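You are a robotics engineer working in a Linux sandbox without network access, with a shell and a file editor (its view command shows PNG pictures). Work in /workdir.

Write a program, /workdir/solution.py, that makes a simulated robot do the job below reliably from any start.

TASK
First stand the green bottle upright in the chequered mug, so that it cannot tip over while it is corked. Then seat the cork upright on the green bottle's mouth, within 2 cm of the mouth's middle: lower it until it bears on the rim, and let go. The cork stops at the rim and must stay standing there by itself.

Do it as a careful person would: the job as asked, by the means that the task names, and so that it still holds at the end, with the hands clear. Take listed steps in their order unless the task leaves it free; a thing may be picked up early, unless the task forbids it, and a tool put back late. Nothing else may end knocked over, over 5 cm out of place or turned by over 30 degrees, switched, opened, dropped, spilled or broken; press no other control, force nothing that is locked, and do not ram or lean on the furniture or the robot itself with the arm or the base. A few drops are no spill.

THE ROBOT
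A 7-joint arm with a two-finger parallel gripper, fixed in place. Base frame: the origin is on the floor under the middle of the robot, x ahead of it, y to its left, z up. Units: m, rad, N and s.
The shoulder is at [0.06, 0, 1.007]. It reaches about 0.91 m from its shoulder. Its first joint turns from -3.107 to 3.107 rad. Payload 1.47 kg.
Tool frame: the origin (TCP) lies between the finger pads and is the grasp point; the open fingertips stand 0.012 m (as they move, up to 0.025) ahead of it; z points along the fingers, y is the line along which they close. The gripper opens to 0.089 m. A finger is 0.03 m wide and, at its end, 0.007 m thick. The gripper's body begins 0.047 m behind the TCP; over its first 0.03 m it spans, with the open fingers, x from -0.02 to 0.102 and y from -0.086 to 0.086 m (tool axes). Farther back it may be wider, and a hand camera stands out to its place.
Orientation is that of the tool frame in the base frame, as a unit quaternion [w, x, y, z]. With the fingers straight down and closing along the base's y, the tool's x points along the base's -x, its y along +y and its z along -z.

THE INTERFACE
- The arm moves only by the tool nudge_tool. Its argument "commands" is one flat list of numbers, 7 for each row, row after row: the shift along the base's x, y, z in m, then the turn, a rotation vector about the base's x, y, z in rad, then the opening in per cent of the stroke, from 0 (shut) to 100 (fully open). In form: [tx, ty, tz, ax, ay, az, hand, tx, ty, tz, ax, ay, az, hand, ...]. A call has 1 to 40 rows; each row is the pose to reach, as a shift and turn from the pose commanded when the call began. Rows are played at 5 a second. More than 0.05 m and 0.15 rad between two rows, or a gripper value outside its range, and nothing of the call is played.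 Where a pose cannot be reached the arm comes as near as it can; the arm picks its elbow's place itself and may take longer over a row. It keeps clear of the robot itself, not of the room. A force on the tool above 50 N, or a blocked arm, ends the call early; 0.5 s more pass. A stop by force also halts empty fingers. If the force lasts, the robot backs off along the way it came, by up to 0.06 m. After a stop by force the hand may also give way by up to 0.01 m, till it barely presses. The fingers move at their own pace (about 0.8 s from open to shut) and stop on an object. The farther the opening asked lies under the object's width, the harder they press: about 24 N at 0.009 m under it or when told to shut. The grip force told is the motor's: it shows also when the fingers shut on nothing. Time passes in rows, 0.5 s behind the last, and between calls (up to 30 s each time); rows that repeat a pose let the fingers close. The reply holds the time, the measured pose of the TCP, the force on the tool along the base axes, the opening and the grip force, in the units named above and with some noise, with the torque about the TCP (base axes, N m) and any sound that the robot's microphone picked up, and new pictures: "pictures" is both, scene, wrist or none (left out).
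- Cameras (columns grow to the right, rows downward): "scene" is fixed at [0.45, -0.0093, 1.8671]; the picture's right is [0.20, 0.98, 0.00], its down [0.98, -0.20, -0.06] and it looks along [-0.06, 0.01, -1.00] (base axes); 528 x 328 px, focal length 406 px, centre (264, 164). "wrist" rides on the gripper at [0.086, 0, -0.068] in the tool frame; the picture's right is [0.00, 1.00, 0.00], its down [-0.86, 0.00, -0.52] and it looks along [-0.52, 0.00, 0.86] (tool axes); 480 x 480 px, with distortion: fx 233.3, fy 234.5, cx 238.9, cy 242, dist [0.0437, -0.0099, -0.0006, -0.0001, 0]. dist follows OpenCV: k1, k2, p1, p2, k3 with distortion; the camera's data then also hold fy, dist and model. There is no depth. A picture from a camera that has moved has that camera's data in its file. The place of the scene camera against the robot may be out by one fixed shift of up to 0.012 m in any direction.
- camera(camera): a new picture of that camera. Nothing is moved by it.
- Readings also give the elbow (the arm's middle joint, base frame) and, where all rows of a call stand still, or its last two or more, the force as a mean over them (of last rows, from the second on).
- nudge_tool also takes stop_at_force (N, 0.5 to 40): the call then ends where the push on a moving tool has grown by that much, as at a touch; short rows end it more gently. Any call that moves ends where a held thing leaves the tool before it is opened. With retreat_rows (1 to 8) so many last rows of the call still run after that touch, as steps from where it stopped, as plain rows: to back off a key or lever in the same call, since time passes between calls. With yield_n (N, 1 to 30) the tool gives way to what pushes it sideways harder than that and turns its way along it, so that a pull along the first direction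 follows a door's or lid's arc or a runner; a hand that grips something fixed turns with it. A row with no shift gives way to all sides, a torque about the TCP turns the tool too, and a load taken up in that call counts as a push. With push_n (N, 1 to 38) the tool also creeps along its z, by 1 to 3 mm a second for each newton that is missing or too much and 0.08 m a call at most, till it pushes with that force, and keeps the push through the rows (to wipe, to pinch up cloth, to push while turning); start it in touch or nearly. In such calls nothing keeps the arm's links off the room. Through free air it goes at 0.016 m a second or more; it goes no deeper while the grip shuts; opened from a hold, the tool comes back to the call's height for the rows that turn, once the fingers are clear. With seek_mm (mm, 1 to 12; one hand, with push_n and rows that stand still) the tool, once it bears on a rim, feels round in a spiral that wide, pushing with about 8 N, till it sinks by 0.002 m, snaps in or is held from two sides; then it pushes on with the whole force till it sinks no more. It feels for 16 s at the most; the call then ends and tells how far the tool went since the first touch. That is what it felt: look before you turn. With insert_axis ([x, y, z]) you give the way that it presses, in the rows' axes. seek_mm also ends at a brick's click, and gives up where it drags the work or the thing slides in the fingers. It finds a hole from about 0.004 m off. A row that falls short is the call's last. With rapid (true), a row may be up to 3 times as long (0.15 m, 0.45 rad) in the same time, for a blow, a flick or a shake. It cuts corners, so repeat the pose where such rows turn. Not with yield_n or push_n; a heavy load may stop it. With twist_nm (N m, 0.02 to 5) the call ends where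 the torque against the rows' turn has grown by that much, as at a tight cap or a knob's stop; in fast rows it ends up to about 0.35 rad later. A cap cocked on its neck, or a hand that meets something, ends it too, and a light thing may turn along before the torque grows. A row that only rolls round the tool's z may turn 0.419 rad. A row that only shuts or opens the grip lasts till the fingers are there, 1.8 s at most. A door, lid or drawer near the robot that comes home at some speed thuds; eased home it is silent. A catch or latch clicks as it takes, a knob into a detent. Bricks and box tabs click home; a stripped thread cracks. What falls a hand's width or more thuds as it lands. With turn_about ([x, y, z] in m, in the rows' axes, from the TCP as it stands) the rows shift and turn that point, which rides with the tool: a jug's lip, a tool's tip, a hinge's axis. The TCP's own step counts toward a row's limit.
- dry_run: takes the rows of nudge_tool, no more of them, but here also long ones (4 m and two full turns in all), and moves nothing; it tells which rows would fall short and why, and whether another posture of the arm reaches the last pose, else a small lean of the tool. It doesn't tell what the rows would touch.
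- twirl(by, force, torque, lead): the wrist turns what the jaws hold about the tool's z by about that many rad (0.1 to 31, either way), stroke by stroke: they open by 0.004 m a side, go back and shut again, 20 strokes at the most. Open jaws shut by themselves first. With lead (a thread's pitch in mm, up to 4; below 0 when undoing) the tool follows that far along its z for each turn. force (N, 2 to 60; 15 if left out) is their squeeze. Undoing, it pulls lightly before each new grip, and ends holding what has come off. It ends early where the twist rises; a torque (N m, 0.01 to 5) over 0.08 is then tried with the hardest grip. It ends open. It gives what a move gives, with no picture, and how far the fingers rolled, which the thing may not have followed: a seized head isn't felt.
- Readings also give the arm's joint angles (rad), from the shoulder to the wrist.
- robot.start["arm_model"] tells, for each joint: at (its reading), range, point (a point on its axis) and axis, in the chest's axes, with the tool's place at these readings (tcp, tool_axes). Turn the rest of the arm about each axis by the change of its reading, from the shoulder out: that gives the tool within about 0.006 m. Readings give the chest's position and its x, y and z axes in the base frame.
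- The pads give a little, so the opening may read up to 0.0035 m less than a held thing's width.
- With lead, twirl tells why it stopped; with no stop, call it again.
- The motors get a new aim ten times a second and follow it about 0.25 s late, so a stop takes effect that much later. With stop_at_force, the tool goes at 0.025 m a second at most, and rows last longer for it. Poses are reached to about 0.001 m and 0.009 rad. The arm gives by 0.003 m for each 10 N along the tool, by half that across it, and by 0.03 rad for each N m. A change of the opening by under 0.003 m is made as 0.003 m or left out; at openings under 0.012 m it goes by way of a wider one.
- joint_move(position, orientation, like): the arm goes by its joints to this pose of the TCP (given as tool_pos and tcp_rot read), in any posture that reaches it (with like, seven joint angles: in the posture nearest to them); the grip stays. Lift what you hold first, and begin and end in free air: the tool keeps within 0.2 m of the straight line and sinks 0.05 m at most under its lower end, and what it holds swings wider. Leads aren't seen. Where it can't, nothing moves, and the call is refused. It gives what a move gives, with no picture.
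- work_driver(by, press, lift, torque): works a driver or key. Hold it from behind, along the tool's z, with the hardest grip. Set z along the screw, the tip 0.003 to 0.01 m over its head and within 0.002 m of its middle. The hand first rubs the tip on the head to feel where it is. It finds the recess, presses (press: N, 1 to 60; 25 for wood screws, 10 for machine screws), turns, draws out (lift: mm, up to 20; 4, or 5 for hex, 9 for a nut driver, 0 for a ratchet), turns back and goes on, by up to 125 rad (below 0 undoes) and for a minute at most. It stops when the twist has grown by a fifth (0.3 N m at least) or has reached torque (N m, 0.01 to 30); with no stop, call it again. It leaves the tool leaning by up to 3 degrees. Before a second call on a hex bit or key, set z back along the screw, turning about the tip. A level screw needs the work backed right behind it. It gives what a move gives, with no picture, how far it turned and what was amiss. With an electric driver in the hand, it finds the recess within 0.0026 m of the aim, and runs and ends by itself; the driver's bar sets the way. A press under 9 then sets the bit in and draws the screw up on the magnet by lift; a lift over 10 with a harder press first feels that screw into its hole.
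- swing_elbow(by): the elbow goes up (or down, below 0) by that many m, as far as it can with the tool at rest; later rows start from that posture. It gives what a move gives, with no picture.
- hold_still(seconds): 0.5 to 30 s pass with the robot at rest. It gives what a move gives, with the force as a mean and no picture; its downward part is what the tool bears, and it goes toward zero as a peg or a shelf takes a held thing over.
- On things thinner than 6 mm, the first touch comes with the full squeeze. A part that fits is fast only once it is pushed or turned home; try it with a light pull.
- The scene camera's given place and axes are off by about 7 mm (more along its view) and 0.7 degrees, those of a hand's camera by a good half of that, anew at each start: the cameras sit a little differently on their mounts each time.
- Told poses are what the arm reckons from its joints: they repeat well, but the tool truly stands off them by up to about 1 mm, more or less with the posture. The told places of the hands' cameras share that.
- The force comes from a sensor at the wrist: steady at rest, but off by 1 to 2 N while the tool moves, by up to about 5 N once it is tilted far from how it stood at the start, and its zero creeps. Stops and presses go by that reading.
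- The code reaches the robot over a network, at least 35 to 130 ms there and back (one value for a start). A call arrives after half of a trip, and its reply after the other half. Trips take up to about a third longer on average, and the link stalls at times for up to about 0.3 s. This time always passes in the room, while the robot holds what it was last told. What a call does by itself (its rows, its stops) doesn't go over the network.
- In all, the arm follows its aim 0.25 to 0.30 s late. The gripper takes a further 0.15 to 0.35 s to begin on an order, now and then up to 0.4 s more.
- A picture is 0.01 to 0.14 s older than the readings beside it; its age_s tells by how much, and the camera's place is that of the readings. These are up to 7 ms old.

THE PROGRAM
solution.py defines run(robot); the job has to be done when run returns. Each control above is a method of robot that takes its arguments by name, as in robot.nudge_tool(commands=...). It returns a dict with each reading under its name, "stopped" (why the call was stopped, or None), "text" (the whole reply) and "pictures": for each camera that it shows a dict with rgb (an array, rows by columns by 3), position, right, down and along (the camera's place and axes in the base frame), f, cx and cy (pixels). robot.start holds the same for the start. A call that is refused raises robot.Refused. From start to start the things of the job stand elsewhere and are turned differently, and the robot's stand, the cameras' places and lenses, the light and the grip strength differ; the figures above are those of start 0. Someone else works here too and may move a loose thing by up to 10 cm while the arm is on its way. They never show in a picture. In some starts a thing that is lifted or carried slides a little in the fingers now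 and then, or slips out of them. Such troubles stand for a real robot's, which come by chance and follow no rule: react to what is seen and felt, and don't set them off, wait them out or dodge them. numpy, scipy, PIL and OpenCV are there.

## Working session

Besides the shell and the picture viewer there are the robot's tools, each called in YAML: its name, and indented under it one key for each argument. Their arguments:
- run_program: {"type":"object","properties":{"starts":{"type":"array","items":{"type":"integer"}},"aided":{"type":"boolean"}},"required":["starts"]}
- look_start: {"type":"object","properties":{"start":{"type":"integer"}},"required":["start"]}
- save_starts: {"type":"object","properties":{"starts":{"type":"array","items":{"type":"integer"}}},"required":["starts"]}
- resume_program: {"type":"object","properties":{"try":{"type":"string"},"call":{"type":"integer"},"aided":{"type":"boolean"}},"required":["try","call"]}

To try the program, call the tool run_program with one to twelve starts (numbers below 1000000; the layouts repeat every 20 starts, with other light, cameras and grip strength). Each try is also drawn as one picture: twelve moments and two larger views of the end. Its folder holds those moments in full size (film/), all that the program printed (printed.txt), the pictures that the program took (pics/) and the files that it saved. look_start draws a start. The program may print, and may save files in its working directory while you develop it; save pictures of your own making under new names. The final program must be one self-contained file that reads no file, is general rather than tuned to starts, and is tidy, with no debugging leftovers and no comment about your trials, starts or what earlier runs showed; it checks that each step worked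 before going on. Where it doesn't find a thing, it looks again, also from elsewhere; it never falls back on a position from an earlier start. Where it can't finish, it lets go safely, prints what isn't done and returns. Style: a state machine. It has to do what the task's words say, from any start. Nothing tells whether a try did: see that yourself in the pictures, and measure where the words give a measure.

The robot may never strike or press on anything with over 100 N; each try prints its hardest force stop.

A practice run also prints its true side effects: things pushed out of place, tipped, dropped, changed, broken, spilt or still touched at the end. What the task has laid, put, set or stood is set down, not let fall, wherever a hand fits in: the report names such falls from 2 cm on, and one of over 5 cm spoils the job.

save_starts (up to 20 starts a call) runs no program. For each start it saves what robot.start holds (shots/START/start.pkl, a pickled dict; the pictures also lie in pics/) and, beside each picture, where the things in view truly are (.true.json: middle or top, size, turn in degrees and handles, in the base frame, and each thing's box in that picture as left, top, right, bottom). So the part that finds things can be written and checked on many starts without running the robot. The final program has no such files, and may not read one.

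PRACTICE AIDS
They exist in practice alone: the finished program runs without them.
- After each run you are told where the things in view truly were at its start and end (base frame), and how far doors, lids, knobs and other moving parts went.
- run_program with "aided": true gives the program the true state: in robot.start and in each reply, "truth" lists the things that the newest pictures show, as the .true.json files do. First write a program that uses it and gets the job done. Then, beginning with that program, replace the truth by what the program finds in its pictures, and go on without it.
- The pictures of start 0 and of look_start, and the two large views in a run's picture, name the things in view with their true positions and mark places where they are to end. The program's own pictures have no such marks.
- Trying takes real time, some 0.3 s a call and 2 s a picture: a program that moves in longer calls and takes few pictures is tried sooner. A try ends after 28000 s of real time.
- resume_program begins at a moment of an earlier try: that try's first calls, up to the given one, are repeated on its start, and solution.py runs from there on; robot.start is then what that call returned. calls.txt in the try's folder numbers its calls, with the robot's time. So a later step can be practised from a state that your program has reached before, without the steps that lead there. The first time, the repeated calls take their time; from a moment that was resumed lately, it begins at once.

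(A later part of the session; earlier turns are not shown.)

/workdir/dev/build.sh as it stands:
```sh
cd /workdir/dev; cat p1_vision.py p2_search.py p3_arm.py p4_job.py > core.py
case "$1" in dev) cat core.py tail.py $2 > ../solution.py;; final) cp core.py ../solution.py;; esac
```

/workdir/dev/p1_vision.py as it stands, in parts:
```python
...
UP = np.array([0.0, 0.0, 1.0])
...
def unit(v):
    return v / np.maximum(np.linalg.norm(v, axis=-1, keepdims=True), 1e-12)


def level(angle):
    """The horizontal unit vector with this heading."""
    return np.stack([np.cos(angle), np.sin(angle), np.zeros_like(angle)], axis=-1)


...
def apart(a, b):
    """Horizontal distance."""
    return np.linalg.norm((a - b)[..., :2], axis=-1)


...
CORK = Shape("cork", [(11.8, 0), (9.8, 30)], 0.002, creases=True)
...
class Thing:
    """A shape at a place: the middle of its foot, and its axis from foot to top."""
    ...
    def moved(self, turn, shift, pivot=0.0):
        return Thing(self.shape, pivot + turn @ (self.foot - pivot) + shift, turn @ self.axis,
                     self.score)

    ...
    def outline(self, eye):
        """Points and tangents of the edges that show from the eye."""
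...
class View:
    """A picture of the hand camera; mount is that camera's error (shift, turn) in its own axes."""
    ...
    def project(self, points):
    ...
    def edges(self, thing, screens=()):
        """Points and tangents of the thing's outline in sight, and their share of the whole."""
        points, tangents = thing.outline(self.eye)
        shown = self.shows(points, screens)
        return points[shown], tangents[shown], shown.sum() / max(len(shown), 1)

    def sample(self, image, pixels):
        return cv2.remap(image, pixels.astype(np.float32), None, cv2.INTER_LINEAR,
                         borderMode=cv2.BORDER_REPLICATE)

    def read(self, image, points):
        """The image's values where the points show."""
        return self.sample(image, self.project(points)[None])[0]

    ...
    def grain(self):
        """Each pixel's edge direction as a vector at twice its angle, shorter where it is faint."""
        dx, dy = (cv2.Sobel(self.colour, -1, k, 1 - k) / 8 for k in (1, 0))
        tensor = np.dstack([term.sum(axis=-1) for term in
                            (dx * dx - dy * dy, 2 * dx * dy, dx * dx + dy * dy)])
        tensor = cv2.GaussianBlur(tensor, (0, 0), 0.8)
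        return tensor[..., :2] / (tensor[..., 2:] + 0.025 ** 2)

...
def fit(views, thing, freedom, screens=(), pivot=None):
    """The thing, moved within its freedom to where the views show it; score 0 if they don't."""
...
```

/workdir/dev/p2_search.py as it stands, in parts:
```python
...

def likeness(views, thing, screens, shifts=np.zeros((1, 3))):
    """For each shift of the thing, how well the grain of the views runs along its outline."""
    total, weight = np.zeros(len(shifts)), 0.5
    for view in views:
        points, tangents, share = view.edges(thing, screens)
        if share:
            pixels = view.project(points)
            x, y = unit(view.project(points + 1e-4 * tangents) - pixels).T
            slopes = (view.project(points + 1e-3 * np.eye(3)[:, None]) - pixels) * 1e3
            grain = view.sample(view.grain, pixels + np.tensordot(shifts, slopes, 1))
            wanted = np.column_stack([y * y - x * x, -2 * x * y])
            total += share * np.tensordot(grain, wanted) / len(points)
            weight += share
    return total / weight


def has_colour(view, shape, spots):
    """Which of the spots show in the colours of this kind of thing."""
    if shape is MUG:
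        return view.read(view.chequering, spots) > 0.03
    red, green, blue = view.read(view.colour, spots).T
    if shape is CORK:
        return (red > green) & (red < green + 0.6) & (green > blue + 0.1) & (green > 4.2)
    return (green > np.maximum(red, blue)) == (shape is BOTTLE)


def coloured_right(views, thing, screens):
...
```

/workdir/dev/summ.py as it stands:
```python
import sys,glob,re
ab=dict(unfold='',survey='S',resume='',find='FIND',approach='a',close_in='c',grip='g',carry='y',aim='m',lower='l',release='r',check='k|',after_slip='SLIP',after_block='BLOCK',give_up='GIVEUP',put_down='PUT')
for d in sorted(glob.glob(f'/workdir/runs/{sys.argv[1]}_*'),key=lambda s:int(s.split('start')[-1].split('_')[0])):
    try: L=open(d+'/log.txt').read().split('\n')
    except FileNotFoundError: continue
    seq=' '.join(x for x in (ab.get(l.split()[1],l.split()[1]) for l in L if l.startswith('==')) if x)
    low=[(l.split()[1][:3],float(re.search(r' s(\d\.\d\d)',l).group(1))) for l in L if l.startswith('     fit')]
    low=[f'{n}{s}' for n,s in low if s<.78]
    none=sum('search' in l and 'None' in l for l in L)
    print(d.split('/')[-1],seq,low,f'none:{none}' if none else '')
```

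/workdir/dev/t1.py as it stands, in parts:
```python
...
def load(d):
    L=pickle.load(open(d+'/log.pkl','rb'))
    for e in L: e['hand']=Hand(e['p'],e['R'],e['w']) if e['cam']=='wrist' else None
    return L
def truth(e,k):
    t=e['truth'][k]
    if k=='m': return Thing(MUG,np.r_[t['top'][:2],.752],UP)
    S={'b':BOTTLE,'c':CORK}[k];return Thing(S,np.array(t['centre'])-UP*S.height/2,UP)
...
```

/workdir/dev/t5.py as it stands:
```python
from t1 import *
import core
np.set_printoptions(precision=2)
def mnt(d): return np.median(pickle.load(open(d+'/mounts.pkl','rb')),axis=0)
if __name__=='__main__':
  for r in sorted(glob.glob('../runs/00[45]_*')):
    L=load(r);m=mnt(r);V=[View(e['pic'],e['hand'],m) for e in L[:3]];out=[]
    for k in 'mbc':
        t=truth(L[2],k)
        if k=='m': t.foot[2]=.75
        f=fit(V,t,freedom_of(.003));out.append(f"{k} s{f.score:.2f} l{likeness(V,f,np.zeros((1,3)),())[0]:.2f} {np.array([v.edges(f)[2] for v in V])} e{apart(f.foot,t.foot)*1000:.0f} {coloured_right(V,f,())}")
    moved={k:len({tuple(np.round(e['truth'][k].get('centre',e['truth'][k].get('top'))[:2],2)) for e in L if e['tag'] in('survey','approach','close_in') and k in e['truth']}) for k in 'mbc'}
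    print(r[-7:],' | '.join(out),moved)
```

```bash
cd /workdir/dev; cat t7.py t8.py t9.py; sed -n 1,40p t1.py; cat sheet.py; ls ../runs
```

```text
from t5 import *
import core
def cork_truth(e):
    t=e['truth']['c'];c=np.array(t['centre'])
    if t['tilt']<30: return [resting(CORK,c,UP)]
    return [resting(CORK,c,level(a)) for a in np.arange(13)*2*np.pi/13]
sets=[]
for r in sorted(glob.glob('../runs/00[456]_*')):
    L=load(r);m=mnt(r);F=[i for i,e in enumerate(L) if e['tag']=='find' and 'c' in e['truth'] and e['truth']['b']['centre'][2]>.866]
    idx=[[0,1,2]] if r[-2:] in('26','t2','34','29','27') else []
    idx+=[[j for j in (i-2,i-1,i) if j in F] for i in F if i-1 in F][:4]
    for ii in idx: sets.append((r[-7:],ii,[L[i] for i in ii],m))
out=[]
for name,ii,E,m in sets:
    V=[View(e['pic'],e['hand'],m) for e in E];c=np.array(E[-1]['truth']['c']['centre'])
    G=list(scan(V,CORK,[UP],SHOULDER,.95))+list(scan(V,CORK,level(np.arange(13)*2*np.pi/13),SHOULDER,.95))
    G=[g for g in sorted(G,key=lambda g:-g.score)[:150] if apart(g.middle,c)>.03 and coloured_right(V,g,())][:25]
    fr=lambda g:(lambda f:f[f.any(axis=1)])(np.diag([.0035,.0035,0,0,0,.13*g.lies]))
    out.append((name,ii,E,m,[fit(V,g,fr(g)) for g in cork_truth(E[-1])],[fit(V,g,fr(g)) for g in G]))
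pickle.dump([(n,i,E,m,[(t.foot,t.axis,t.score) for t in T],[(t.foot,t.axis,t.score) for t in G]) for n,i,E,m,T,G in out],open('corkset.pkl','wb'))
print(len(out))
from t5 import *
D=pickle.load(open('corkset.pkl','rb'))
def grain(v,floor,blur=.8):
    dx, dy = (cv2.Sobel(v.colour, -1, k, 1 - k) / 8 for k in (1, 0))
    T = np.dstack([t.sum(axis=-1) for t in (dx * dx - dy * dy, 2 * dx * dy, dx * dx + dy * dy)]);T=cv2.GaussianBlur(T,(0,0),blur)
    return T/(T[...,2:]+floor**2)
def feats(V,G,t):
    tot=np.zeros(4);w=.5
    for v,g in zip(V,G):
        p,tn,s=v.edges(t)
        if not s: continue
        px=v.project(p);x,y=unit(v.project(p+1e-4*tn)-px).T;W=np.c_[y*y-x*x,-2*x*y]
        a=(v.sample(g,px[None])[0][:,:2]*W).sum(1);side=W@W.mean(0)>0
        lo=min(a[side].mean() if side.any() else 0,a[~side].mean() if (~side).any() else 0)
        c=v.project(t.middle);ring=v.sample(g,(c+(px-c)*1.9)[None])[0]
        tot+=s*np.array([a.mean(),lo,ring[:,2].mean(),(ring[:,:2]*W).sum(1).mean()]);w+=s
    return tot/w
R={}
for floor in(.025,.012):
    for n,ii,E,m,T,Fa in D:
        V=[View(e['pic'],e['hand'],m) for e in E];G=[grain(v,floor) for v in V]
        f=lambda X:np.array([np.r_[feats(V,G,Thing(CORK,a,b)),s] for a,b,s in X])
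        R[floor,n,tuple(ii)]=(f(T),f(Fa))
pickle.dump(R,open('corkfeat.pkl','wb'))
for floor in(.025,.012):
    for name,w in dict(mean=[1,0,0,0,0],low=[0,1,0,0,0],ring=[1,0,-.5,0,0],lowring=[0,1,-.5,0,0],both=[.5,.5,-.4,0,0],ringdir=[1,0,0,-1,0],all=[.5,.5,-.3,-.5,0]).items():
        a=np.array([((T@w).max(),(F@w).max()) for k,(T,F) in R.items() if k[0]==floor])
        print(floor,name,'true',np.sort(a[:,0])[:7],'false',np.sort(a[:,1])[::-1][:5],'wins',(a[:,0]>a[:,1]).sum(),len(a))
print(np.sort([T[:,4].max() for T,F in R.values()])[:14:2],np.sort([F[:,4].max() for T,F in R.values()])[::-1][:14:2])
from t5 import *
D=pickle.load(open('corkset.pkl','rb'));R=pickle.load(open('corkfeat.pkl','rb'))
def clutter(V,t,r):
    ring=t.middle+r*level(np.arange(24)*np.pi/12)
    return np.mean([np.median(np.linalg.norm(v.read(v.grain,ring),axis=1)) for v in V if v.shows(t.middle[None])[0]] or [1])
rows=[]
for n,ii,E,m,T,Fa in D:
    V=[View(e['pic'],e['hand'],m) for e in E]
    fT,fF=R[.025,n,tuple(ii)];gT,gF=R[.012,n,tuple(ii)]
    k=fT[:,1].argmax();ct=clutter(V,Thing(CORK,*T[k][:2]),.035);cf=np.array([clutter(V,Thing(CORK,*x[:2]),.035) for x in Fa])
    ok=cf<.15
    j=np.argmax(fF[:,1]-~ok*9)
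    print(n,ii,'T',fT[k,[0,1,4]],gT[k,1].round(2),round(ct,2),'| F pass',ok.sum(),*((fF[j,[0,1,4]],gF[j,1].round(2),cf[j].round(2),Fa[j][0]) if ok.any() else ()),'min clutter of low>.15',cf[fF[:,1]>.15].min(initial=9).round(2))
from core import *
import pickle,glob,time,sys
np.set_printoptions(precision=1,suppress=True,linewidth=190)
def load(d):
    L=pickle.load(open(d+'/log.pkl','rb'))
    for e in L: e['hand']=Hand(e['p'],e['R'],e['w']) if e['cam']=='wrist' else None
    return L
def truth(e,k):
    t=e['truth'][k]
    if k=='m': return Thing(MUG,np.r_[t['top'][:2],.752],UP)
    S={'b':BOTTLE,'c':CORK}[k];return Thing(S,np.array(t['centre'])-UP*S.height/2,UP)
def mount_of(L): return np.median([measure_mount(e['pic'],e['hand'])[0] for e in L[1:4]],axis=0)
if __name__=='__main__':
    from collections import defaultdict
    E=defaultdict(list);rng=np.random.default_rng(1)
    for r in sorted(glob.glob('../runs/003_*')):
        L=load(r);ms=[measure_mount(e['pic'],e['hand']) for e in L[1:4]];m=mount_of(L)
        print(r[-7:],m*1000,np.ptp([x[0] for x in ms],axis=0)*1000,[round(x[1],2) for x in ms])
        for e in L:
            if e['cam']!='wrist':continue
            v=View(e['pic'],e['hand'],m);tag=e['tag'];jobs=[]
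            b,mu,c=(truth(e,k) for k in 'bmc')
            if tag in('home','mug'): jobs.append((mu,freedom_of(.004),()))
            if tag in('b_over','b_half','b_in','b_back','c_over'): jobs.append((mu,freedom_of(.004),(b,)))
            if tag in('b_pre','b_pre2','b_at'): jobs.append((b,freedom_of(.004),()))
            if tag in('b_lift','b_near','b_over'): jobs.append((b,freedom_of(.002,.004,.02),()))
            if tag in('b_back','b_top','c_over','c_near','c_back'): jobs.append((b,freedom_of(.004),(mu,c)))
            if tag in('home','mug','c_high','c_pre','c_pre2','c_at','c_back'): jobs.append((c,freedom_of(.004),()))
            if tag in('c_lift','c_over','c_near'): jobs.append((c,freedom_of(.0015,.003,.04),()))
            for t,fr,sc in jobs:
                d=rng.normal(size=len(fr))@fr*.7;g=t.moved(Rotation.from_rotvec(d[3:]).as_matrix(),d[:3],t.middle)
                f=fit([v],g,fr,sc);ax=np.c_[unit(e['R'][:,0]*[-1,-1,0]),e['R'][:,1],UP]
                E[t.shape.name[-6:],tag].append(np.r_[(f.foot-t.foot)@ax*1000,np.degrees(f.lean),f.score*100])
    for k in sorted(E):
        a=np.array(E[k]);print(k,'mean',a.mean(0),'sd',a.std(0)[:3],'max',abs(a).max(0)[:4],'minscore',a[:,4].min().round())
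import pickle,sys,cv2,numpy as np
L=pickle.load(open(sys.argv[1]+'/log.pkl','rb'))
idx=[int(x) for x in sys.argv[2].split(',')] if len(sys.argv)>2 and sys.argv[2]!='all' else [i for i,e in enumerate(L) if e['cam']=='wrist']
sz=int(sys.argv[3]) if len(sys.argv)>3 else 320
n=1440//sz
ims=[]
for i in idx:
    e=L[i];im=cv2.resize(e['pic']['rgb'][:,:,::-1],(sz,sz),interpolation=cv2.INTER_AREA);cv2.putText(im,f"{i} {e['tag']}",(4,16),0,.55,(0,255,255),2);ims.append(im)
while len(ims)%n: ims.append(ims[0]*0)
cv2.imwrite('/workdir/dev/sheet.png',np.vstack([np.hstack(ims[i:i+n]) for i in range(0,len(ims),n)]))
002_start0
003_start0
003_start1
003_start10
003_start11
003_start2
003_start3
003_start4
003_start5
003_start6
003_start7
003_start8
003_start9
004_start0
004_start1
004_start2
005_start23
005_start24
005_start25
005_start26
005_start27
005_start28
005_start29
005_start30
005_start31
005_start32
005_start33
005_start34
006_start40
006_start43
006_start45
006_start47
```

```bash
cd /workdir; python3 dev/summ.py 006; for s in 40 45 47; do echo "#### $s"; awk '/DROP/{f=1} f' runs/006_start$s/log.txt | cut -c1-210 | head -70; done
```

```text
006_start40 S a c g y m l r k| a c g DROP SLIP FIND a GIVEUP ['cor0.56'] 
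006_start43 S a c g y m l r k| a c g DROP SLIP FIND a c g y m l r k| ['bot0.59', 'cor0.52', 'cor0.63'] 
006_start45 S a c g y m l r k| a c g DROP SLIP FIND a a FIND GIVEUP ['cor0.51', 'cor0.4', 'cor0.4', 'cor0.59', 'cor0.63', 'cor0.52', 'cor0.36'] none:3
006_start47 S a c g y m l r k| a c g DROP SLIP FIND a GIVEUP ['cor0.42'] 
#### 40
== DROP cork
  #38 nudge_tool t60.0 [0.5568, 0.3567, 0.9004] w0.0224 F[0.2, -0.4, -0.2] q[ 0.7  0.5  0.2  1.6 -0.7  1.1  1.8]  
  #39 nudge_tool t62.8 [0.5578, 0.3416, 0.8302] w0.0224 F[0.5, -0.6, -0.2] q[ 0.7  0.5  0.   2.  -1.3  0.7  2.1]  
  #40 nudge_tool t64.5 [0.5577, 0.3415, 0.8301] w0.06 F[0.6, -0.6, -0.2] q[ 0.7  0.5  0.   2.  -1.3  0.7  2.1]  
  #41 hold_still t67.1 [0.5577, 0.3415, 0.8301] w0.06 F[0.6, -0.7, -0.3] q[ 0.7  0.5  0.   2.  -1.3  0.7  2.1]  
== after_slip cork
  #42 nudge_tool t72.8 [0.5025, 0.3128, 1.0775] w0.06 F[-0.1, -0.3, -0.2] q[ 0.6  0.4  0.1  1.2 -0.2  1.7  2.2]  
  #43 nudge_tool t75.2 [0.4754, 0.3004, 1.0998] w0.06 F[0.1, -0.1, 0.0] q[ 0.6  0.1  0.   1.5 -0.   1.5  2.7]  
  #44 nudge_tool t77.0 [0.4754, 0.3004, 1.0998] w0.0888 F[0.1, -0.2, 0.1] q[ 0.6  0.1  0.   1.5 -0.   1.5  2.7]  
== resume cork
== find cork
  #45 dry every row is in reach
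  #46 nudge_tool t78.0 [0.4756, 0.301, 1.1003] w0.0888 F[-0.1, 0.0, 0.0] q[ 0.6  0.1  0.   1.5 -0.   1.5  2.7]  
  #47 shot 14 b[0.63, 0.108, 0.87]0 m[0.63, 0.11, 0.758] c[0.572, 0.342, 0.761]94
  #48 dry every row is in reach
  #49 nudge_tool t79.6 [0.539, 0.2031, 1.0999] w0.0888 F[0.2, 0.0, -0.1] q[ 0.5  0.2 -0.1  1.5  0.   1.5  2.6]  
  #50 shot 15 b[0.63, 0.108, 0.87]0 m[0.63, 0.11, 0.758] c[0.572, 0.342, 0.761]94
     fit cork [0.6252 0.1104 0.983 ] ax[0. 0. 1.] s0.56 d [-4.9  1.2  0. ]
     search cork True 2 cork [0.3953 0.8039 0.7618] ax[-0.976 -0.21  -0.067] s0.96 5.2s
== resume cork
== approach cork
  #51 dry would fall short: row 10, 11, 12 (row 10: the arm is stretched; short by 0.127 m and 0.0 rad; no clear posture reaches the last pose from here)
  #52 dry would fall short: row 10, 11, 12 (row 10: the arm is stretched; short by 0.078 m and 0.0 rad; no clear posture reaches the last pose from here)
  #53 dry would fall short: row 9, 10, 11, 12 (row 9: the arm is stretched; short by 0.077 m and 0.0 rad; no clear posture reaches the last pose from here)
  #54 dry would fall short: row 8, 9, 10, 11, 12 (row 8: the arm is stretched; short by 0.01 m and 0.0 rad; no clear posture reaches the last pose from here)
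== give_up cork
  #55 nudge_tool t86.8 [0.4356, 0.1367, 1.1489] w0.0888 F[0.1, -0.1, 0.0] q[ 0.4 -0.2 -0.1  1.8 -0.   1.6  2.7]  
#### 45
== DROP cork
  #38 nudge_tool t67.3 [0.5045, 0.3413, 0.9003] w0.0224 F[-0.3, 0.4, -0.9] q[ 0.7  0.4  0.2  1.7 -0.8  1.2  2.1]  
  #39 nudge_tool t70.6 [0.505, 0.3366, 0.8303] w0.0224 F[-0.7, 0.5, -2.5] q[ 0.9  0.5  0.1  2.1 -1.5  1.   2.4]  
  #40 nudge_tool t72.7 [0.505, 0.3366, 0.8303] w0.0605 F[-0.6, 0.3, -2.8] q[ 0.9  0.5  0.1  2.1 -1.5  1.   2.4]  
  #41 hold_still t75.3 [0.505, 0.3366, 0.8303] w0.0605 F[-0.5, 0.5, -2.6] q[ 0.9  0.5  0.1  2.1 -1.5  1.   2.4]  
== after_slip cork
  #42 nudge_tool t81.2 [0.4523, 0.3049, 1.0757] w0.0605 F[-0.4, 0.3, 0.2] q[ 0.7  0.2  0.1  1.4 -0.3  1.7  2.3]  
  #43 nudge_tool t83.9 [0.4258, 0.2895, 1.1002] w0.0605 F[-0.5, 0.1, -0.3] q[ 0.6 -0.   0.   1.7 -0.   1.5  2.6]  
  #44 nudge_tool t85.8 [0.4259, 0.2894, 1.1] w0.0889 F[-0.4, 0.2, -0.3] q[ 0.6 -0.   0.   1.7 -0.   1.5  2.6]  
== resume cork
== find cork
  #45 dry every row is in reach
  #46 nudge_tool t87.0 [0.4252, 0.2892, 1.0998] w0.0889 F[-0.7, 0.1, -0.5] q[ 0.6 -0.   0.   1.7  0.   1.5  2.7]  
  #47 shot 14 b[0.579, 0.059, 0.87]0 m[0.58, 0.06, 0.758] c[0.575, 0.314, 0.765]0
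  #48 dry every row is in reach
  #49 nudge_tool t89.2 [0.5338, 0.2152, 1.1002] w0.0889 F[-0.7, 0.4, -0.1] q[ 0.5  0.2 -0.1  1.5  0.   1.5  2.6]  
  #50 shot 15 b[0.579, 0.059, 0.87]0 m[0.58, 0.06, 0.758] c[0.575, 0.314, 0.765]0
     fit cork [0.5774 0.0583 0.983 ] ax[0. 0. 1.] s0.51 d [-0.6 -0.2  0. ]
     search cork True 2 None 5.6s
  #51 dry every row is in reach
  #52 nudge_tool t96.8 [0.4432, 0.1686, 1.1001] w0.0889 F[-0.6, 0.1, 0.1] q[ 0.5 -0.2 -0.1  1.9 -0.   1.5  2.7]  
  #53 shot 16 b[0.579, 0.059, 0.87]0 m[0.58, 0.06, 0.758] c[0.575, 0.314, 0.765]0
     fit cork [0.5773 0.0582 0.983 ] ax[0. 0. 1.] s0.40 d [-0.6 -0.3  0. ]
     search cork True 3 None 8.4s
  #54 dry every row is in reach
  #55 nudge_tool t106.8 [0.4352, 0.137, 1.1498] w0.0889 F[-0.7, 0.3, 0.1] q[ 0.5 -0.2 -0.1  1.8 -0.   1.6  2.7]  
  #56 shot 17 b[0.579, 0.059, 0.87]0 m[0.58, 0.06, 0.758] c[0.575, 0.314, 0.765]0
     fit cork [0.5769 0.0582 0.983 ] ax[0. 0. 1.] s0.40 d [-1.1 -0.3  0. ]
     search cork True 3 cork [0.4075 0.0283 0.7618] ax[-0.997  0.047 -0.067] s0.63 8.9s
== resume cork
== approach cork
  #57 dry every row is in reach
  #58 nudge_tool t121.8 [0.3689, 0.0386, 1.0344] w0.0889 F[-0.2, 0.0, -1.1] q[ 0.7 -0.9 -0.4  2.6 -0.5  1.2  0.8]  
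  #59 nudge_tool t124.5 [0.3627, 0.03, 0.8254] w0.0889 F[-0.3, 0.1, -1.2] q[ 0.6 -0.5 -0.7  3.  -1.1  0.4  0.9]  
  #60 shot 18 b[0.579, 0.059, 0.87]0 m[0.58, 0.06, 0.758] c[0.575, 0.314, 0.765]0
     fit cork [0.4084 0.0312 0.7618] ax[-0.998  0.002 -0.067] s0.59 d [0.9 3.  0. ]
     fit cork [0.3786 0.0278 0.7618] ax[ 0.997 -0.048 -0.067] s0.63 d [ 1.1 -1.9  0. ]
== approach cork
  #61 dry every row is in reach
  #62 nudge_tool t130.7 [0.3851, 0.028, 1.0254] w0.0889 F[-0.6, -0.2, -0.3] q[ 1.3 -1.1 -0.9  2.3 -0.6  1.6 -0.8]  
  #63 nudge_tool t136.2 [0.4045, 0.0262, 0.8234] w0.0889 F[-0.5, 0.0, 0.1] q[ 1.6 -1.5 -1.4  2.5 -1.3  1.6 -2. ]  
  #64 shot 19 b[0.579, 0.059, 0.87]0 m[0.58, 0.06, 0.758] c[0.575, 0.314, 0.765]0
     fit cork [0.3656 0.0278 0.7618] ax[ 0.997 -0.046 -0.067] s0.52 d [-13.   0.   0.]
     fit cork [0.3961 0.0285 0.7618] ax[-0.997  0.034 -0.067] s0.36 d [-12.5   2.1   0. ]
     search cork True 1 None 0.6s
== find cork
  #65 dry would fall short: row 11, 12, 13 (row 11: the arm would meet the robot's body; short by 0.002 m and 0.855 rad; another posture of the arm reaches the 
  #66 dry would fall short: row 11, 12, 13, 14, 15, 16 (row 11: the arm would meet the robot's body; short by 0.002 m and 1.588 rad; another posture of the arm 
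  #67 dry would fall short: row 11, 12, 13, 14 (row 11: the arm would meet the robot's body; short by 0.003 m and 1.152 rad; another posture of the arm reaches 
  #68 dry would fall short: row 11, 12, 13, 14, 15 (row 11: the arm would meet the robot's body; short by 0.003 m and 1.309 rad; another posture of the arm reac
  #69 dry would fall short: row 11, 12, 13, 14, 15, 16 (row 11: the arm would meet the robot's body; short by 0.003 m and 1.536 rad; another posture of the arm 
  #70 dry would fall short: row 11, 12, 13, 14, 15, 16, 17 (row 11: the arm would meet the robot's body; short by 0.006 m and 1.798 rad; another posture of the 
  #71 dry would fall short: row 11, 12, 13, 14, 15, 16, 17, 18 (row 11: joint 7 at its end (1 is at the shoulder); short by 0.006 m and 1.937 rad; another postu
  #72 dry would fall short: row 11, 12, 13, 14, 15, 16, 17 (row 11: joint 7 at its end (1 is at the shoulder); short by 0.004 m and 1.78 rad; another posture of
  #73 dry would fall short: row 11, 12, 13, 14, 15 (row 11: joint 7 at its end (1 is at the shoulder); short by 0.005 m and 1.257 rad; another posture of the ar
  #74 dry would fall short: row 11, 12, 13, 14 (row 11: joint 1, 7 at its end (1 is at the shoulder); short by 0.004 m and 0.838 rad; another posture of the arm
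  #75 dry would fall short: row 11, 12, 13, 14, 15 (row 11: the arm would meet the robot's body; short by 0.002 m and 1.309 rad; another posture of the arm reac
== give_up cork
  #76 nudge_tool t144.3 [0.4152, 0.0626, 1.0655] w0.0889 F[-0.4, -0.2, -0.4] q[ 1.5 -0.8 -0.9  2.1 -0.6  1.6 -0.5]  
  #77 nudge_tool t150.2 [0.4293, 0.1126, 1.1231] w0.0889 F[-0.7, -0.2, 0.0] q[ 1.  -0.4 -0.5  1.9 -0.2  1.6  1.6]  
  #78 nudge_tool t153.5 [0.4356, 0.1368, 1.1496] w0.0889 F[-0.4, -0.1, 0.1] q[ 0.8 -0.3 -0.4  1.8 -0.1  1.6  2.7]  
#### 47
== DROP cork
  #38 nudge_tool t64.7 [0.5195, 0.2557, 0.8997] w0.0224 F[0.1, 0.4, 0.1] q[ 0.3  0.2  0.3  2.1 -0.3  0.8  1.2]  
  #39 nudge_tool t70.5 [0.5364, 0.2092, 0.8296] w0.0224 F[-0.2, 0.1, -0.4] q[-0.1  0.3  0.4  2.3  1.4  0.5 -2.2]  
  #40 nudge_tool t72.3 [0.5364, 0.2092, 0.8296] w0.0599 F[-0.2, -0.1, -0.3] q[-0.1  0.3  0.4  2.3  1.4  0.5 -2.2]  
  #41 hold_still t74.9 [0.5364, 0.2092, 0.8296] w0.0599 F[-0.3, 0.1, -0.5] q[-0.1  0.3  0.4  2.3  1.4  0.5 -2.2]  
== after_slip cork
  #42 nudge_tool t80.7 [0.4949, 0.2067, 1.0588] w0.0599 F[0.5, 0.4, -0.1] q[-0.7 -0.6  1.1  2.2  0.3  0.9  0.5]  
  #43 nudge_tool t86.3 [0.4386, 0.2042, 1.0997] w0.0599 F[0.1, -0.2, 0.2] q[-1.1 -0.7  1.1  1.8  0.6  1.7  2.1]  
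  #44 nudge_tool t87.9 [0.4386, 0.2042, 1.0997] w0.0888 F[0.0, -0.3, 0.1] q[-1.1 -0.7  1.1  1.8  0.6  1.7  2.1]  
== resume cork
== find cork
  #45 dry every row is in reach
  #46 nudge_tool t89.0 [0.4376, 0.2041, 1.1001] w0.0888 F[0.1, -0.2, 0.3] q[-1.1 -0.7  1.1  1.8  0.6  1.7  2.1]  
  #47 shot 14 b[0.579, 0.007, 0.87]0 m[0.58, 0.01, 0.758] c[0.537, 0.216, 0.762]89
  #48 dry every row is in reach
  #49 nudge_tool t91.1 [0.5667, 0.1211, 1.1] w0.0888 F[0.1, 0.2, 0.2] q[-1.9 -0.6  1.6  1.4  0.6  1.7  2.2]  
  #50 shot 15 b[0.579, 0.007, 0.87]0 m[0.58, 0.01, 0.758] c[0.537, 0.216, 0.762]89
     fit cork [0.5794 0.0063 0.983 ] ax[0. 0. 1.] s0.42 d [-1.7 -0.5  0. ]
     search cork True 2 cork [0.5458 0.2312 0.7618] ax[-0.398 -0.915 -0.067] s0.95 5.8s
== resume cork
== approach cork
  #51 dry would fall short: row 9, 10, 11, 12, 13, 14 (row 9: joint 7 at its end (1 is at the shoulder); short by 0.003 m and 1.955 rad; another posture of the 
  #52 dry would fall short: row 10, 11, 12, 13, 14, 15 (row 10: joint 7 at its end (1 is at the shoulder); short by 0.002 m and 1.85 rad; another posture of the
  #53 dry would fall short: row 9, 10, 11, 12, 13, 14 (row 9: joint 7 at its end (1 is at the shoulder); short by 0.004 m and 2.007 rad; another posture of the 
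  #54 dry would fall short: row 9, 10, 11, 12, 13, 14 (row 9: joint 7 at its end (1 is at the shoulder); short by 0.004 m and 2.042 rad; another posture of the 
== give_up cork
  #55 nudge_tool t99.1 [0.4354, 0.1372, 1.1503] w0.0888 F[0.0, -0.2, 0.5] q[-1.2 -0.7  1.   1.7  0.6  1.8  2.1]  
```

```bash
cd /workdir; python3 dev/sheet.py runs/006_start45 14,15,16,17,18,19 480; cp dev/sheet.png dev/m0.png; python3 dev/sheet.py runs/006_start40 14,15,0 480; cp dev/sheet.png dev/m1.png; cat dev/kin.py | head -60; cat dev/t5.py | head -30
```

```text
import pickle,numpy as np
from scipy.spatial.transform import Rotation as Rot
from scipy.optimize import least_squares
d=pickle.load(open('/workdir/shots/0/start.pkl','rb'))
M=d['arm_model']; CH=np.array(d['chest position'])
def fk(q,all=False):
    R=np.eye(3);p=np.zeros(3);pts=[]
    for i in range(7):
        a=np.array(M['axis'][i]);a/=np.linalg.norm(a);c=np.array(M['point'][i])
        pts.append(R@c+p+CH)
        Ri=Rot.from_rotvec(a*(q[i]-M['at'][i])).as_matrix()
        p=p+R@(c-Ri@c);R=R@Ri
    T=R@np.array(M['tcp'])+p+CH; A=R@np.array(M['tool_axes']).T
    return (T,A,pts) if all else (T,A)
lo,hi=np.array(M['range']).T
def ori(yaw,tilt):
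    z=np.array([np.sin(tilt)*np.cos(yaw),np.sin(tilt)*np.sin(yaw),-np.cos(tilt)]);y=np.array([-np.sin(yaw),np.cos(yaw),0]);return np.c_[np.cross(y,z),y,z]
def ik(p,A,q0):
    def f(q):
        T,B=fk(q);return np.r_[(T-p)*10,Rot.from_matrix(B@A.T).as_rotvec()*3,(q-q0)*0.01]
    r=least_squares(f,np.clip(q0,lo+.06,hi-.06),bounds=(lo+.05,hi-.05));return r.x,np.linalg.norm(r.fun[:6])
if __name__=='__main__':
    for s in range(20):
        e=pickle.load(open(f'/workdir/shots/{s}/start.pkl','rb'));q=e['joint angles'];w=e['pictures']['wrist']
        R=Rot.from_quat(e['tcp_rot'],scalar_first=True).as_matrix()
        print(s,q,e['elbow'],np.round(fk(q)[0]-e['tool_pos'],4),w['f'],w['cx'],w['cy'],np.round(R.T@(w['position']-e['tool_pos']),4),np.round(R.T@w['along'],3))
    print(fk(np.zeros(7),True))
from t1 import *
import core
np.set_printoptions(precision=2)
def mnt(d): return np.median(pickle.load(open(d+'/mounts.pkl','rb')),axis=0)
if __name__=='__main__':
  for r in sorted(glob.glob('../runs/00[45]_*')):
    L=load(r);m=mnt(r);V=[View(e['pic'],e['hand'],m) for e in L[:3]];out=[]
    for k in 'mbc':
        t=truth(L[2],k)
        if k=='m': t.foot[2]=.75
        f=fit(V,t,freedom_of(.003));out.append(f"{k} s{f.score:.2f} l{likeness(V,f,np.zeros((1,3)),())[0]:.2f} {np.array([v.edges(f)[2] for v in V])} e{apart(f.foot,t.foot)*1000:.0f} {coloured_right(V,f,())}")
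    moved={k:len({tuple(np.round(e['truth'][k].get('centre',e['truth'][k].get('top'))[:2],2)) for e in L if e['tag'] in('survey','approach','close_in') and k in e['truth']}) for k in 'mbc'}
    print(r[-7:],' | '.join(out),moved)
```

View /workdir/dev/m0.png

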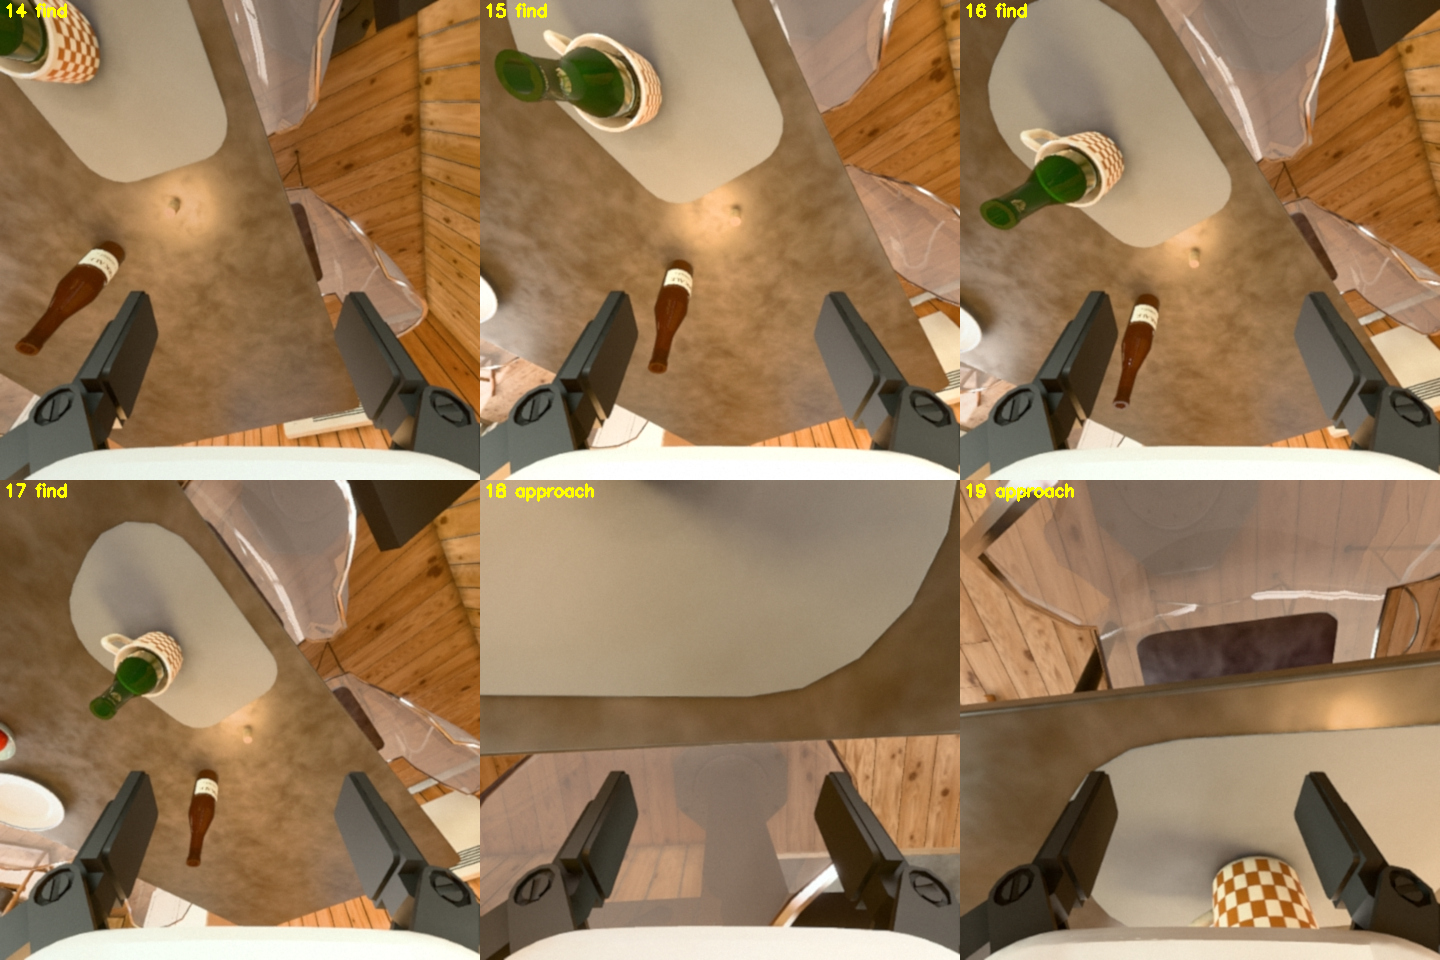

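View /workdir/dev/m1.png

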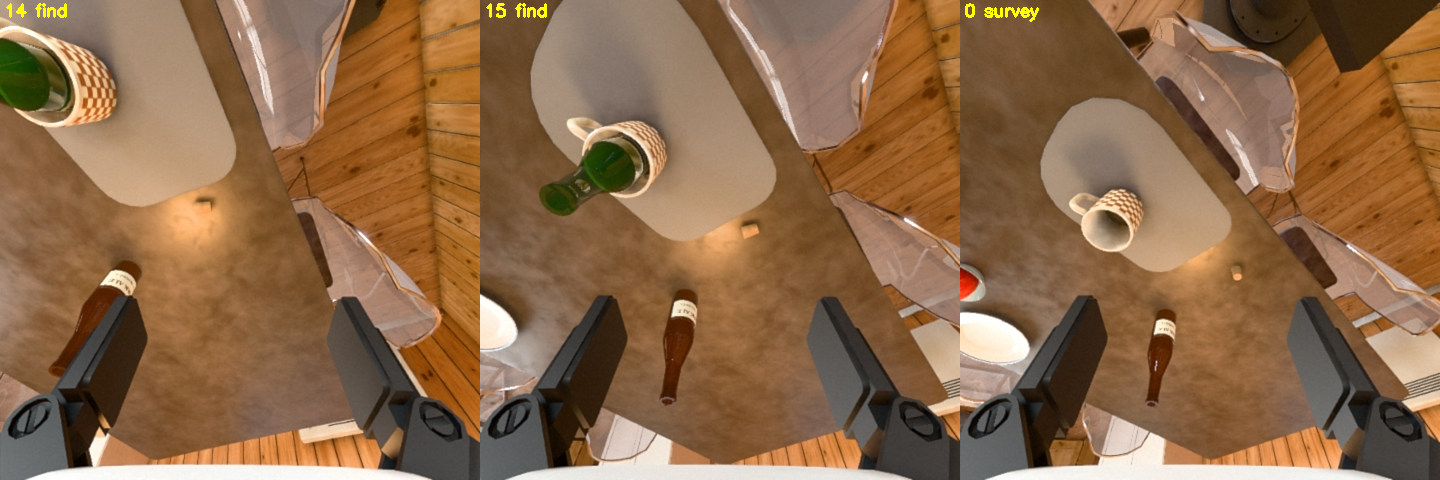

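```bash
cd /workdir/dev; sh build.sh; cat > t10.py <<'EOF'
from t5 import *
D=pickle.load(open('corkset.pkl','rb'))
def grain(v,floor,blur=.8):
    dx, dy = (cv2.Sobel(v.colour, -1, k, 1 - k) / 8 for k in (1, 0))
    T = np.dstack([t.sum(axis=-1) for t in (dx * dx - dy * dy, 2 * dx * dy, dx * dx + dy * dy)]);T=cv2.GaussianBlur(T,(0,0),blur)
    return np.dstack([T[...,:2]/(T[...,2:]+floor**2),np.sqrt(T[...,2])])
def feats(V,G,t):
    rows=[]
    for v,g in zip(V,G):
        p,tn,s=v.edges(t)
        if not s: continue
        px=v.project(p);x,y=unit(v.project(p+1e-4*tn)-px).T;W=np.c_[y*y-x*x,-2*x*y]
        a=(v.sample(g,px[None])[0][:,:2]*W).sum(1);side=W@W.mean(0)>0
        lo=min(a[side].mean() if side.any() else 0,a[~side].mean() if (~side).any() else 0)
        ring=t.middle*[1,1,0]+[0,0,.75]+.04*level(np.arange(24)*np.pi/12)
        rows.append([s,a.mean(),lo,np.linalg.norm(t.middle-v.eye),np.median(v.read(g,ring)[:,2])])
    return np.array(rows).reshape(-1,5)
R=[]
for n,ii,E,m,T,Fa in D:
    V=[View(e['pic'],e['hand'],m) for e in E];G=[grain(v,.015) for v in V]
    f=lambda X:[(feats(V,G,Thing(CORK,a,b)),s,a) for a,b,s in X]
    R.append((n,ii,f(T),f(Fa)))
def sc(r,mode):
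    s,a,lo,d,c=r.T
    if mode=='low': return (s*lo).sum()/(s.sum()+.5)
    w=s*np.minimum(.45/d,1.5)**2
    if mode=='res': return (w*lo).sum()/(w.sum()+.5)
    if mode=='res1': return (w*lo).sum()/(w.sum()+1)
    if mode=='resmix': return (w*(lo+a)/2).sum()/(w.sum()+1)
for mode in('low','res','res1','resmix'):
    a=np.array([(max(sc(x[0],mode) for x in T),max(sc(x[0],mode) for x in F if x[2][0]>.3)) for n,ii,T,F in R])
    print(mode,'true',np.sort(a[:,0])[:9],'false',np.sort(a[:,1])[::-1][:8],'wins',(a[:,0]>a[:,1]).sum(),len(a))
for n,ii,T,F in R:
    t=max(T,key=lambda x:sc(x[0],'res1'));f=max(F,key=lambda x:sc(x[0],'res1'))
    print(n,ii,'T',round(sc(t[0],'res1'),2),round(t[1],2),t[0][:,2],(t[0][:,4]*1000).round(),'F',round(sc(f[0],'res1'),2),round(f[1],2),f[2][:2],f[0][:,2],(f[0][:,4]*1000).round())
EOF
python3 t10.py; python3 -c "
import pickle;d=pickle.load(open('/workdir/shots/0/start.pkl','rb'));print(d['arm_model']['range'])"
```

```text
low true [0.22 0.26 0.32 0.33 0.38 0.42 0.43 0.43 0.46] false [0.37 0.35 0.33 0.32 0.32 0.31 0.29 0.28] wins 20 21
res true [0.21 0.26 0.31 0.31 0.32 0.36 0.38 0.42 0.44] false [0.28 0.27 0.26 0.26 0.26 0.25 0.25 0.24] wins 21 21
res1 true [0.18 0.22 0.25 0.27 0.27 0.27 0.29 0.35 0.37] false [0.23 0.2  0.2  0.2  0.19 0.19 0.19 0.19] wins 21 21
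resmix true [0.21 0.23 0.26 0.28 0.28 0.29 0.3  0.37 0.38] false [0.27 0.23 0.22 0.22 0.22 0.22 0.21 0.21] wins 21 21
_start0 [14, 15] T 0.43 0.97 [0.83 0.5 ] [28. 17.] F 0.19 0.78 [0.67 0.03] [ 0.43 -0.39] [15. 32.]
_start2 [0, 1, 2] T 0.29 0.88 [0.42 0.72] [30. 27.] F 0.12 0.59 [0.24 0.1 ] [0.24 0.13] [32. 28.]
start23 [14, 15] T 0.43 1.0 [0.82 0.53] [28. 23.] F 0.12 0.84 [0.35 0.83] [0.36 0.35] [186.  39.]
start26 [0, 1, 2] T 0.25 0.79 [0.41 0.55] [34. 29.] F 0.12 0.84 [0.28 0.57] [0.41] [48.]
start26 [11, 12] T 0.27 0.82 [0.43 0.63] [34. 26.] F 0.19 0.79 [ 0.41 -0.29] [0.42] [29.]
start27 [0, 1, 2] T 0.42 1.0 [0.72 0.79] [29. 29.] F 0.12 0.93 [ 0.65 -0.62] [0.45] [242.]
start29 [0, 1, 2] T 0.44 1.0 [0.79 0.74] [29. 24.] F 0.14 0.8 [0.98 0.16] [0.21 0.36 0.41] [28. 32. 27.]
start31 [15, 16] T 0.39 0.92 [0.58 0.66] [23. 18.] F 0.19 0.64 [ 0.65 -0.  ] [0.41] [86.]
start31 [15, 16, 17] T 0.45 0.93 [0.59 0.66 0.64] [23. 18. 23.] F 0.14 0.74 [0.91 0.14] [0.48 0.16] [38. 39.]
start31 [16, 17, 18] T 0.43 0.92 [0.65 0.66 0.57] [19. 22. 25.] F 0.2 0.85 [0.37 0.66] [0.4  0.39 0.34] [46. 47. 43.]
start31 [17, 18, 19] T 0.39 0.93 [0.68 0.57 0.52] [23. 25. 32.] F 0.13 0.85 [0.35 0.81] [0.38 0.47] [273. 247.]
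start32 [14, 15] T 0.39 0.95 [0.67 0.51] [22. 28.] F 0.16 0.46 [0.8  0.35] [0.36 0.21] [31. 44.]
start32 [19, 20] T 0.38 0.93 [0.78 0.39] [26. 30.] F 0.2 0.9 [0.66 0.02] [0.42] [56.]
start32 [24, 25] T 0.35 0.94 [0.72 0.34] [23. 28.] F 0.13 0.74 [0.92 0.18] [0.4] [25.]
start34 [0, 1, 2] T 0.41 1.0 [0.75 0.77] [33. 27.] F 0.18 0.81 [0.36 0.26] [0.28 0.32] [55. 70.]
start40 [14, 15] T 0.18 0.83 [0.18 0.36] [26. 27.] F 0.13 0.91 [0.37 0.8 ] [0.53] [109.]
start43 [14, 15] T 0.46 1.0 [0.77 0.7 ] [21. 26.] F 0.2 0.84 [0.36 0.42] [0.3  0.31] [38. 38.]
start45 [14, 15] T 0.22 0.67 [0.36 0.3 ] [17. 21.] F 0.19 0.85 [ 0.64 -0.03] [0.39] [75.]
start45 [14, 15, 16] T 0.27 0.75 [0.36 0.29 0.48] [18. 21. 19.] F 0.17 0.7 [0.24 0.21] [0.25 0.54 0.13] [54. 34. 50.]
start45 [15, 16, 17] T 0.27 0.79 [0.27 0.48 0.39] [20. 19. 20.] F 0.15 0.76 [0.22 0.59] [0.35 0.3 ] [55. 51.]
start47 [14, 15] T 0.37 0.92 [0.43 0.65] [14. 14.] F 0.23 0.83 [ 0.59 -0.03] [0.23 0.44] [140. 119.]
[[-3.05433, 3.05433], [-2.02458, 2.05949], [-3.05433, 3.05433], [-0.05236, 3.15905], [-3.05433, 3.05433], [-1.65806, 3.10669], [-3.05433, 3.05433]]
```

```bash
cd /workdir/dev; python3 - <<'EOF'
import re
s=open('p1_vision.py').read()
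s=s.replace("return tensor[..., :2] / (tensor[..., 2:] + 0.025 ** 2)","return tensor[..., :2] / (tensor[..., 2:] + 0.015 ** 2)")
open('p1_vision.py','w').write(s)
s=open('p2_search.py').read()
a=s.index('def likeness');b=s.index('def has_colour')
s=s[:a]+'''def likeness(views, thing, screens, shifts=np.zeros((1, 3))):
    """For each shift of the thing, how well the grain of the views runs along its outline.

    The cork, which any two stripes would resemble, is judged by the worse of its two directions.
    """
    total, weights = np.zeros(len(shifts)), 1.0
    for view in views:
        points, tangents, share = view.edges(thing, screens)
        if not share:
            continue
        pixels = view.project(points)
        x, y = unit(view.project(points + 1e-4 * tangents) - pixels).T
        wanted = np.column_stack([y * y - x * x, -2 * x * y])
        slopes = (view.project(points + 1e-3 * np.eye(3)[:, None]) - pixels) * 1e3
        grain = view.sample(view.grain, pixels + np.tensordot(shifts, slopes, 1))
        along = wanted @ wanted.mean(axis=0) > 0
        groups = np.column_stack([along, ~along] if thing.shape is CORK else [along | ~along])
        agreement = (grain * wanted).sum(axis=-1) @ groups / np.maximum(groups.sum(axis=0), 1)
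        size = view.focal[0] * thing.shape.radius / np.linalg.norm(thing.middle - view.eye)
        weight = share * min(size / 6, 1.5) ** 2
        total += weight * agreement.min(axis=1)
        weights += weight
    return total / weights


'''+s[b:]
open('p2_search.py','w').write(s)
EOF
sh build.sh; cat > t11.py <<'EOF'
from t5 import *
from collections import defaultdict
S=defaultdict(list);rng=np.random.default_rng(0)
fr=np.diag([.0035,.0035,0,0,0,0])[:2]
for r in sorted(glob.glob('../runs/00[456]_*')):
    L=load(r);m=mnt(r)
    for i,e in enumerate(L):
        if len(e['truth'])<3: continue
        v=View(e['pic'],e['hand'],m);b,mu,c=(truth(e,k) for k in 'bmc');mu.foot[2]=.75
        inmug=apart(b.foot,mu.foot)<.02;tag=e['tag'];holding_=e['w']<.04;corkphase=inmug and b.foot[2]<.76 and not(holding_ and e['w']>.0235)
        def rec(key,t,sc):
            f=fit([v],t,fr,sc)
            if f.score: S[key].append((f.score,likeness([v],f,sc)[0],coloured_right([v],f,sc),v.edges(f,sc)[2]))
        def false(key,t,sc):
            for _ in range(3):
                rec(key,t.moved(np.eye(3),level(rng.uniform(0,6.3))*rng.uniform(.02,.1)),sc)
        if tag in('approach','close_in') and not corkphase and b.foot[2]<.752: rec(('b',tag,1),b,[mu]);false(('b',tag,0),b,[mu])
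        if tag in('approach','close_in') and corkphase and e['truth']['c']['tilt']<20 and apart(c.foot,e['p'])<.1: rec(('c',tag,1),c,[mu,b]);false(('c',tag,0),c,[mu,b])
        if tag in('carry','aim','lower') and not corkphase: rec(('m',tag,1),mu,[b]);false(('m',tag,0),mu,[b])
        if tag in('carry','aim','lower') and corkphase: rec(('bin',tag,1),b,[mu,c]);false(('bin',tag,0),b,[mu,c]);rec(('mc',tag,1),mu,[b,c])
        if tag=='check' and c.foot[2]>.95: rec(('c','check%d'%(e['p'][2]>1.09),1),c,[mu,b])
        if tag in('check','find') and c.foot[2]<.95 and inmug: rec(('c',tag+'%d'%(e['p'][2]>1.09),0),Thing(CORK,b.top,UP),[mu,b])
        if tag=='check' and c.foot[2]<.95: rec(('b','check%d'%(e['p'][2]>1.09),1),b,[mu])
for k in sorted(S):
    a=np.array(S[k],float)
    if k[2]: print(k,len(a),'score min',np.sort(a[:,0])[:3],'like min',np.sort(a[:,1])[:3],'med',np.median(a[:,1]).round(2),'col',a[:,2].mean().round(2),'share',a[:,3].min().round(2))
    else:
        p=a[a[:,0]>.6];print('     ',k,len(a),'pass',len(p),'score max',np.sort(a[:,0])[::-1][:3],'like of passing',np.sort(p[:,1])[::-1][:5],'col',p[:,2].sum())
EOF
python3 t11.py
```

```text
      ('b', 'approach', 0) 57 pass 8 score max [0.84 0.76 0.76] like of passing [0.56 0.48 0.47 0.44 0.41] col 8.0
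('b', 'approach', 1) 19 score min [0.83 0.85 0.87] like min [0.53 0.55 0.56] med 0.59 col 1.0 share 1.0
('b', 'check0', 1) 34 score min [0.91 0.93 0.95] like min [0.46 0.48 0.48] med 0.49 col 1.0 share 0.49
('b', 'check1', 1) 4 score min [0.99 1.   1.  ] like min [0.46 0.46 0.46] med 0.46 col 1.0 share 0.48
      ('b', 'close_in', 0) 56 pass 3 score max [0.85 0.77 0.64] like of passing [0.44 0.44 0.13] col 2.0
('b', 'close_in', 1) 19 score min [0.8  0.82 0.84] like min [0.48 0.5  0.5 ] med 0.54 col 0.95 share 0.91
      ('bin', 'aim', 0) 45 pass 8 score max [0.7  0.67 0.64] like of passing [0.23 0.22 0.21 0.18 0.16] col 5.0
('bin', 'aim', 1) 15 score min [0.91 0.97 0.97] like min [0.42 0.43 0.43] med 0.44 col 1.0 share 0.42
      ('bin', 'carry', 0) 45 pass 5 score max [0.78 0.7  0.66] like of passing [0.3  0.3  0.17 0.07 0.06] col 4.0
('bin', 'carry', 1) 15 score min [0.97 0.97 0.97] like min [0.46 0.47 0.47] med 0.48 col 1.0 share 0.49
      ('bin', 'lower', 0) 45 pass 7 score max [0.89 0.81 0.76] like of passing [0.43 0.4  0.37 0.33 0.31] col 7.0
('bin', 'lower', 1) 15 score min [0.9  0.91 0.98] like min [0.41 0.41 0.42] med 0.43 col 1.0 share 0.37
      ('c', 'approach', 0) 68 pass 0 score max [0.5  0.49 0.43] like of passing [] col 0.0
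('c', 'approach', 1) 26 score min [0.9  0.93 0.94] like min [0.51 0.54 0.57] med 0.63 col 1.0 share 1.0
      ('c', 'check0', 0) 34 pass 0 score max [0.54 0.53 0.51] like of passing [] col 0.0
('c', 'check0', 1) 15 score min [0.87 0.88 0.96] like min [0.44 0.46 0.51] med 0.54 col 1.0 share 0.74
      ('c', 'check1', 0) 4 pass 1 score max [0.63 0.59 0.42] like of passing [0.22] col 0.0
('c', 'check1', 1) 15 score min [0.82 0.91 0.91] like min [0.4  0.46 0.48] med 0.53 col 1.0 share 0.75
      ('c', 'close_in', 0) 67 pass 0 score max [0.44 0.43 0.42] like of passing [] col 0.0
('c', 'close_in', 1) 25 score min [0.97 0.98 0.98] like min [0.52 0.53 0.54] med 0.57 col 1.0 share 1.0
      ('c', 'find1', 0) 14 pass 3 score max [0.73 0.69 0.63] like of passing [0.2  0.18 0.14] col 1.0
      ('m', 'aim', 0) 70 pass 10 score max [0.94 0.8  0.75] like of passing [0.36 0.36 0.34 0.28 0.27] col 2.0
('m', 'aim', 1) 24 score min [0.86 0.87 0.9 ] like min [0.35 0.38 0.53] med 0.57 col 0.92 share 0.27
      ('m', 'carry', 0) 55 pass 3 score max [0.67 0.62 0.61] like of passing [ 0.17  0.03 -0.  ] col 3.0
('m', 'carry', 1) 19 score min [0.77 0.8  0.81] like min [0.47 0.49 0.49] med 0.53 col 1.0 share 0.72
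      ('m', 'lower', 0) 57 pass 0 score max [0.59 0.58 0.52] like of passing [] col 0.0
('m', 'lower', 1) 19 score min [0.78 0.79 0.79] like min [0.45 0.47 0.48] med 0.53 col 1.0 share 0.59
('mc', 'aim', 1) 15 score min [0.84 0.85 0.88] like min [0.51 0.53 0.53] med 0.57 col 1.0 share 0.85
('mc', 'carry', 1) 15 score min [0.9  0.91 0.92] like min [0.55 0.55 0.55] med 0.58 col 1.0 share 0.85
('mc', 'lower', 1) 15 score min [0.82 0.83 0.83] like min [0.5  0.52 0.53] med 0.56 col 1.0 share 0.84
```

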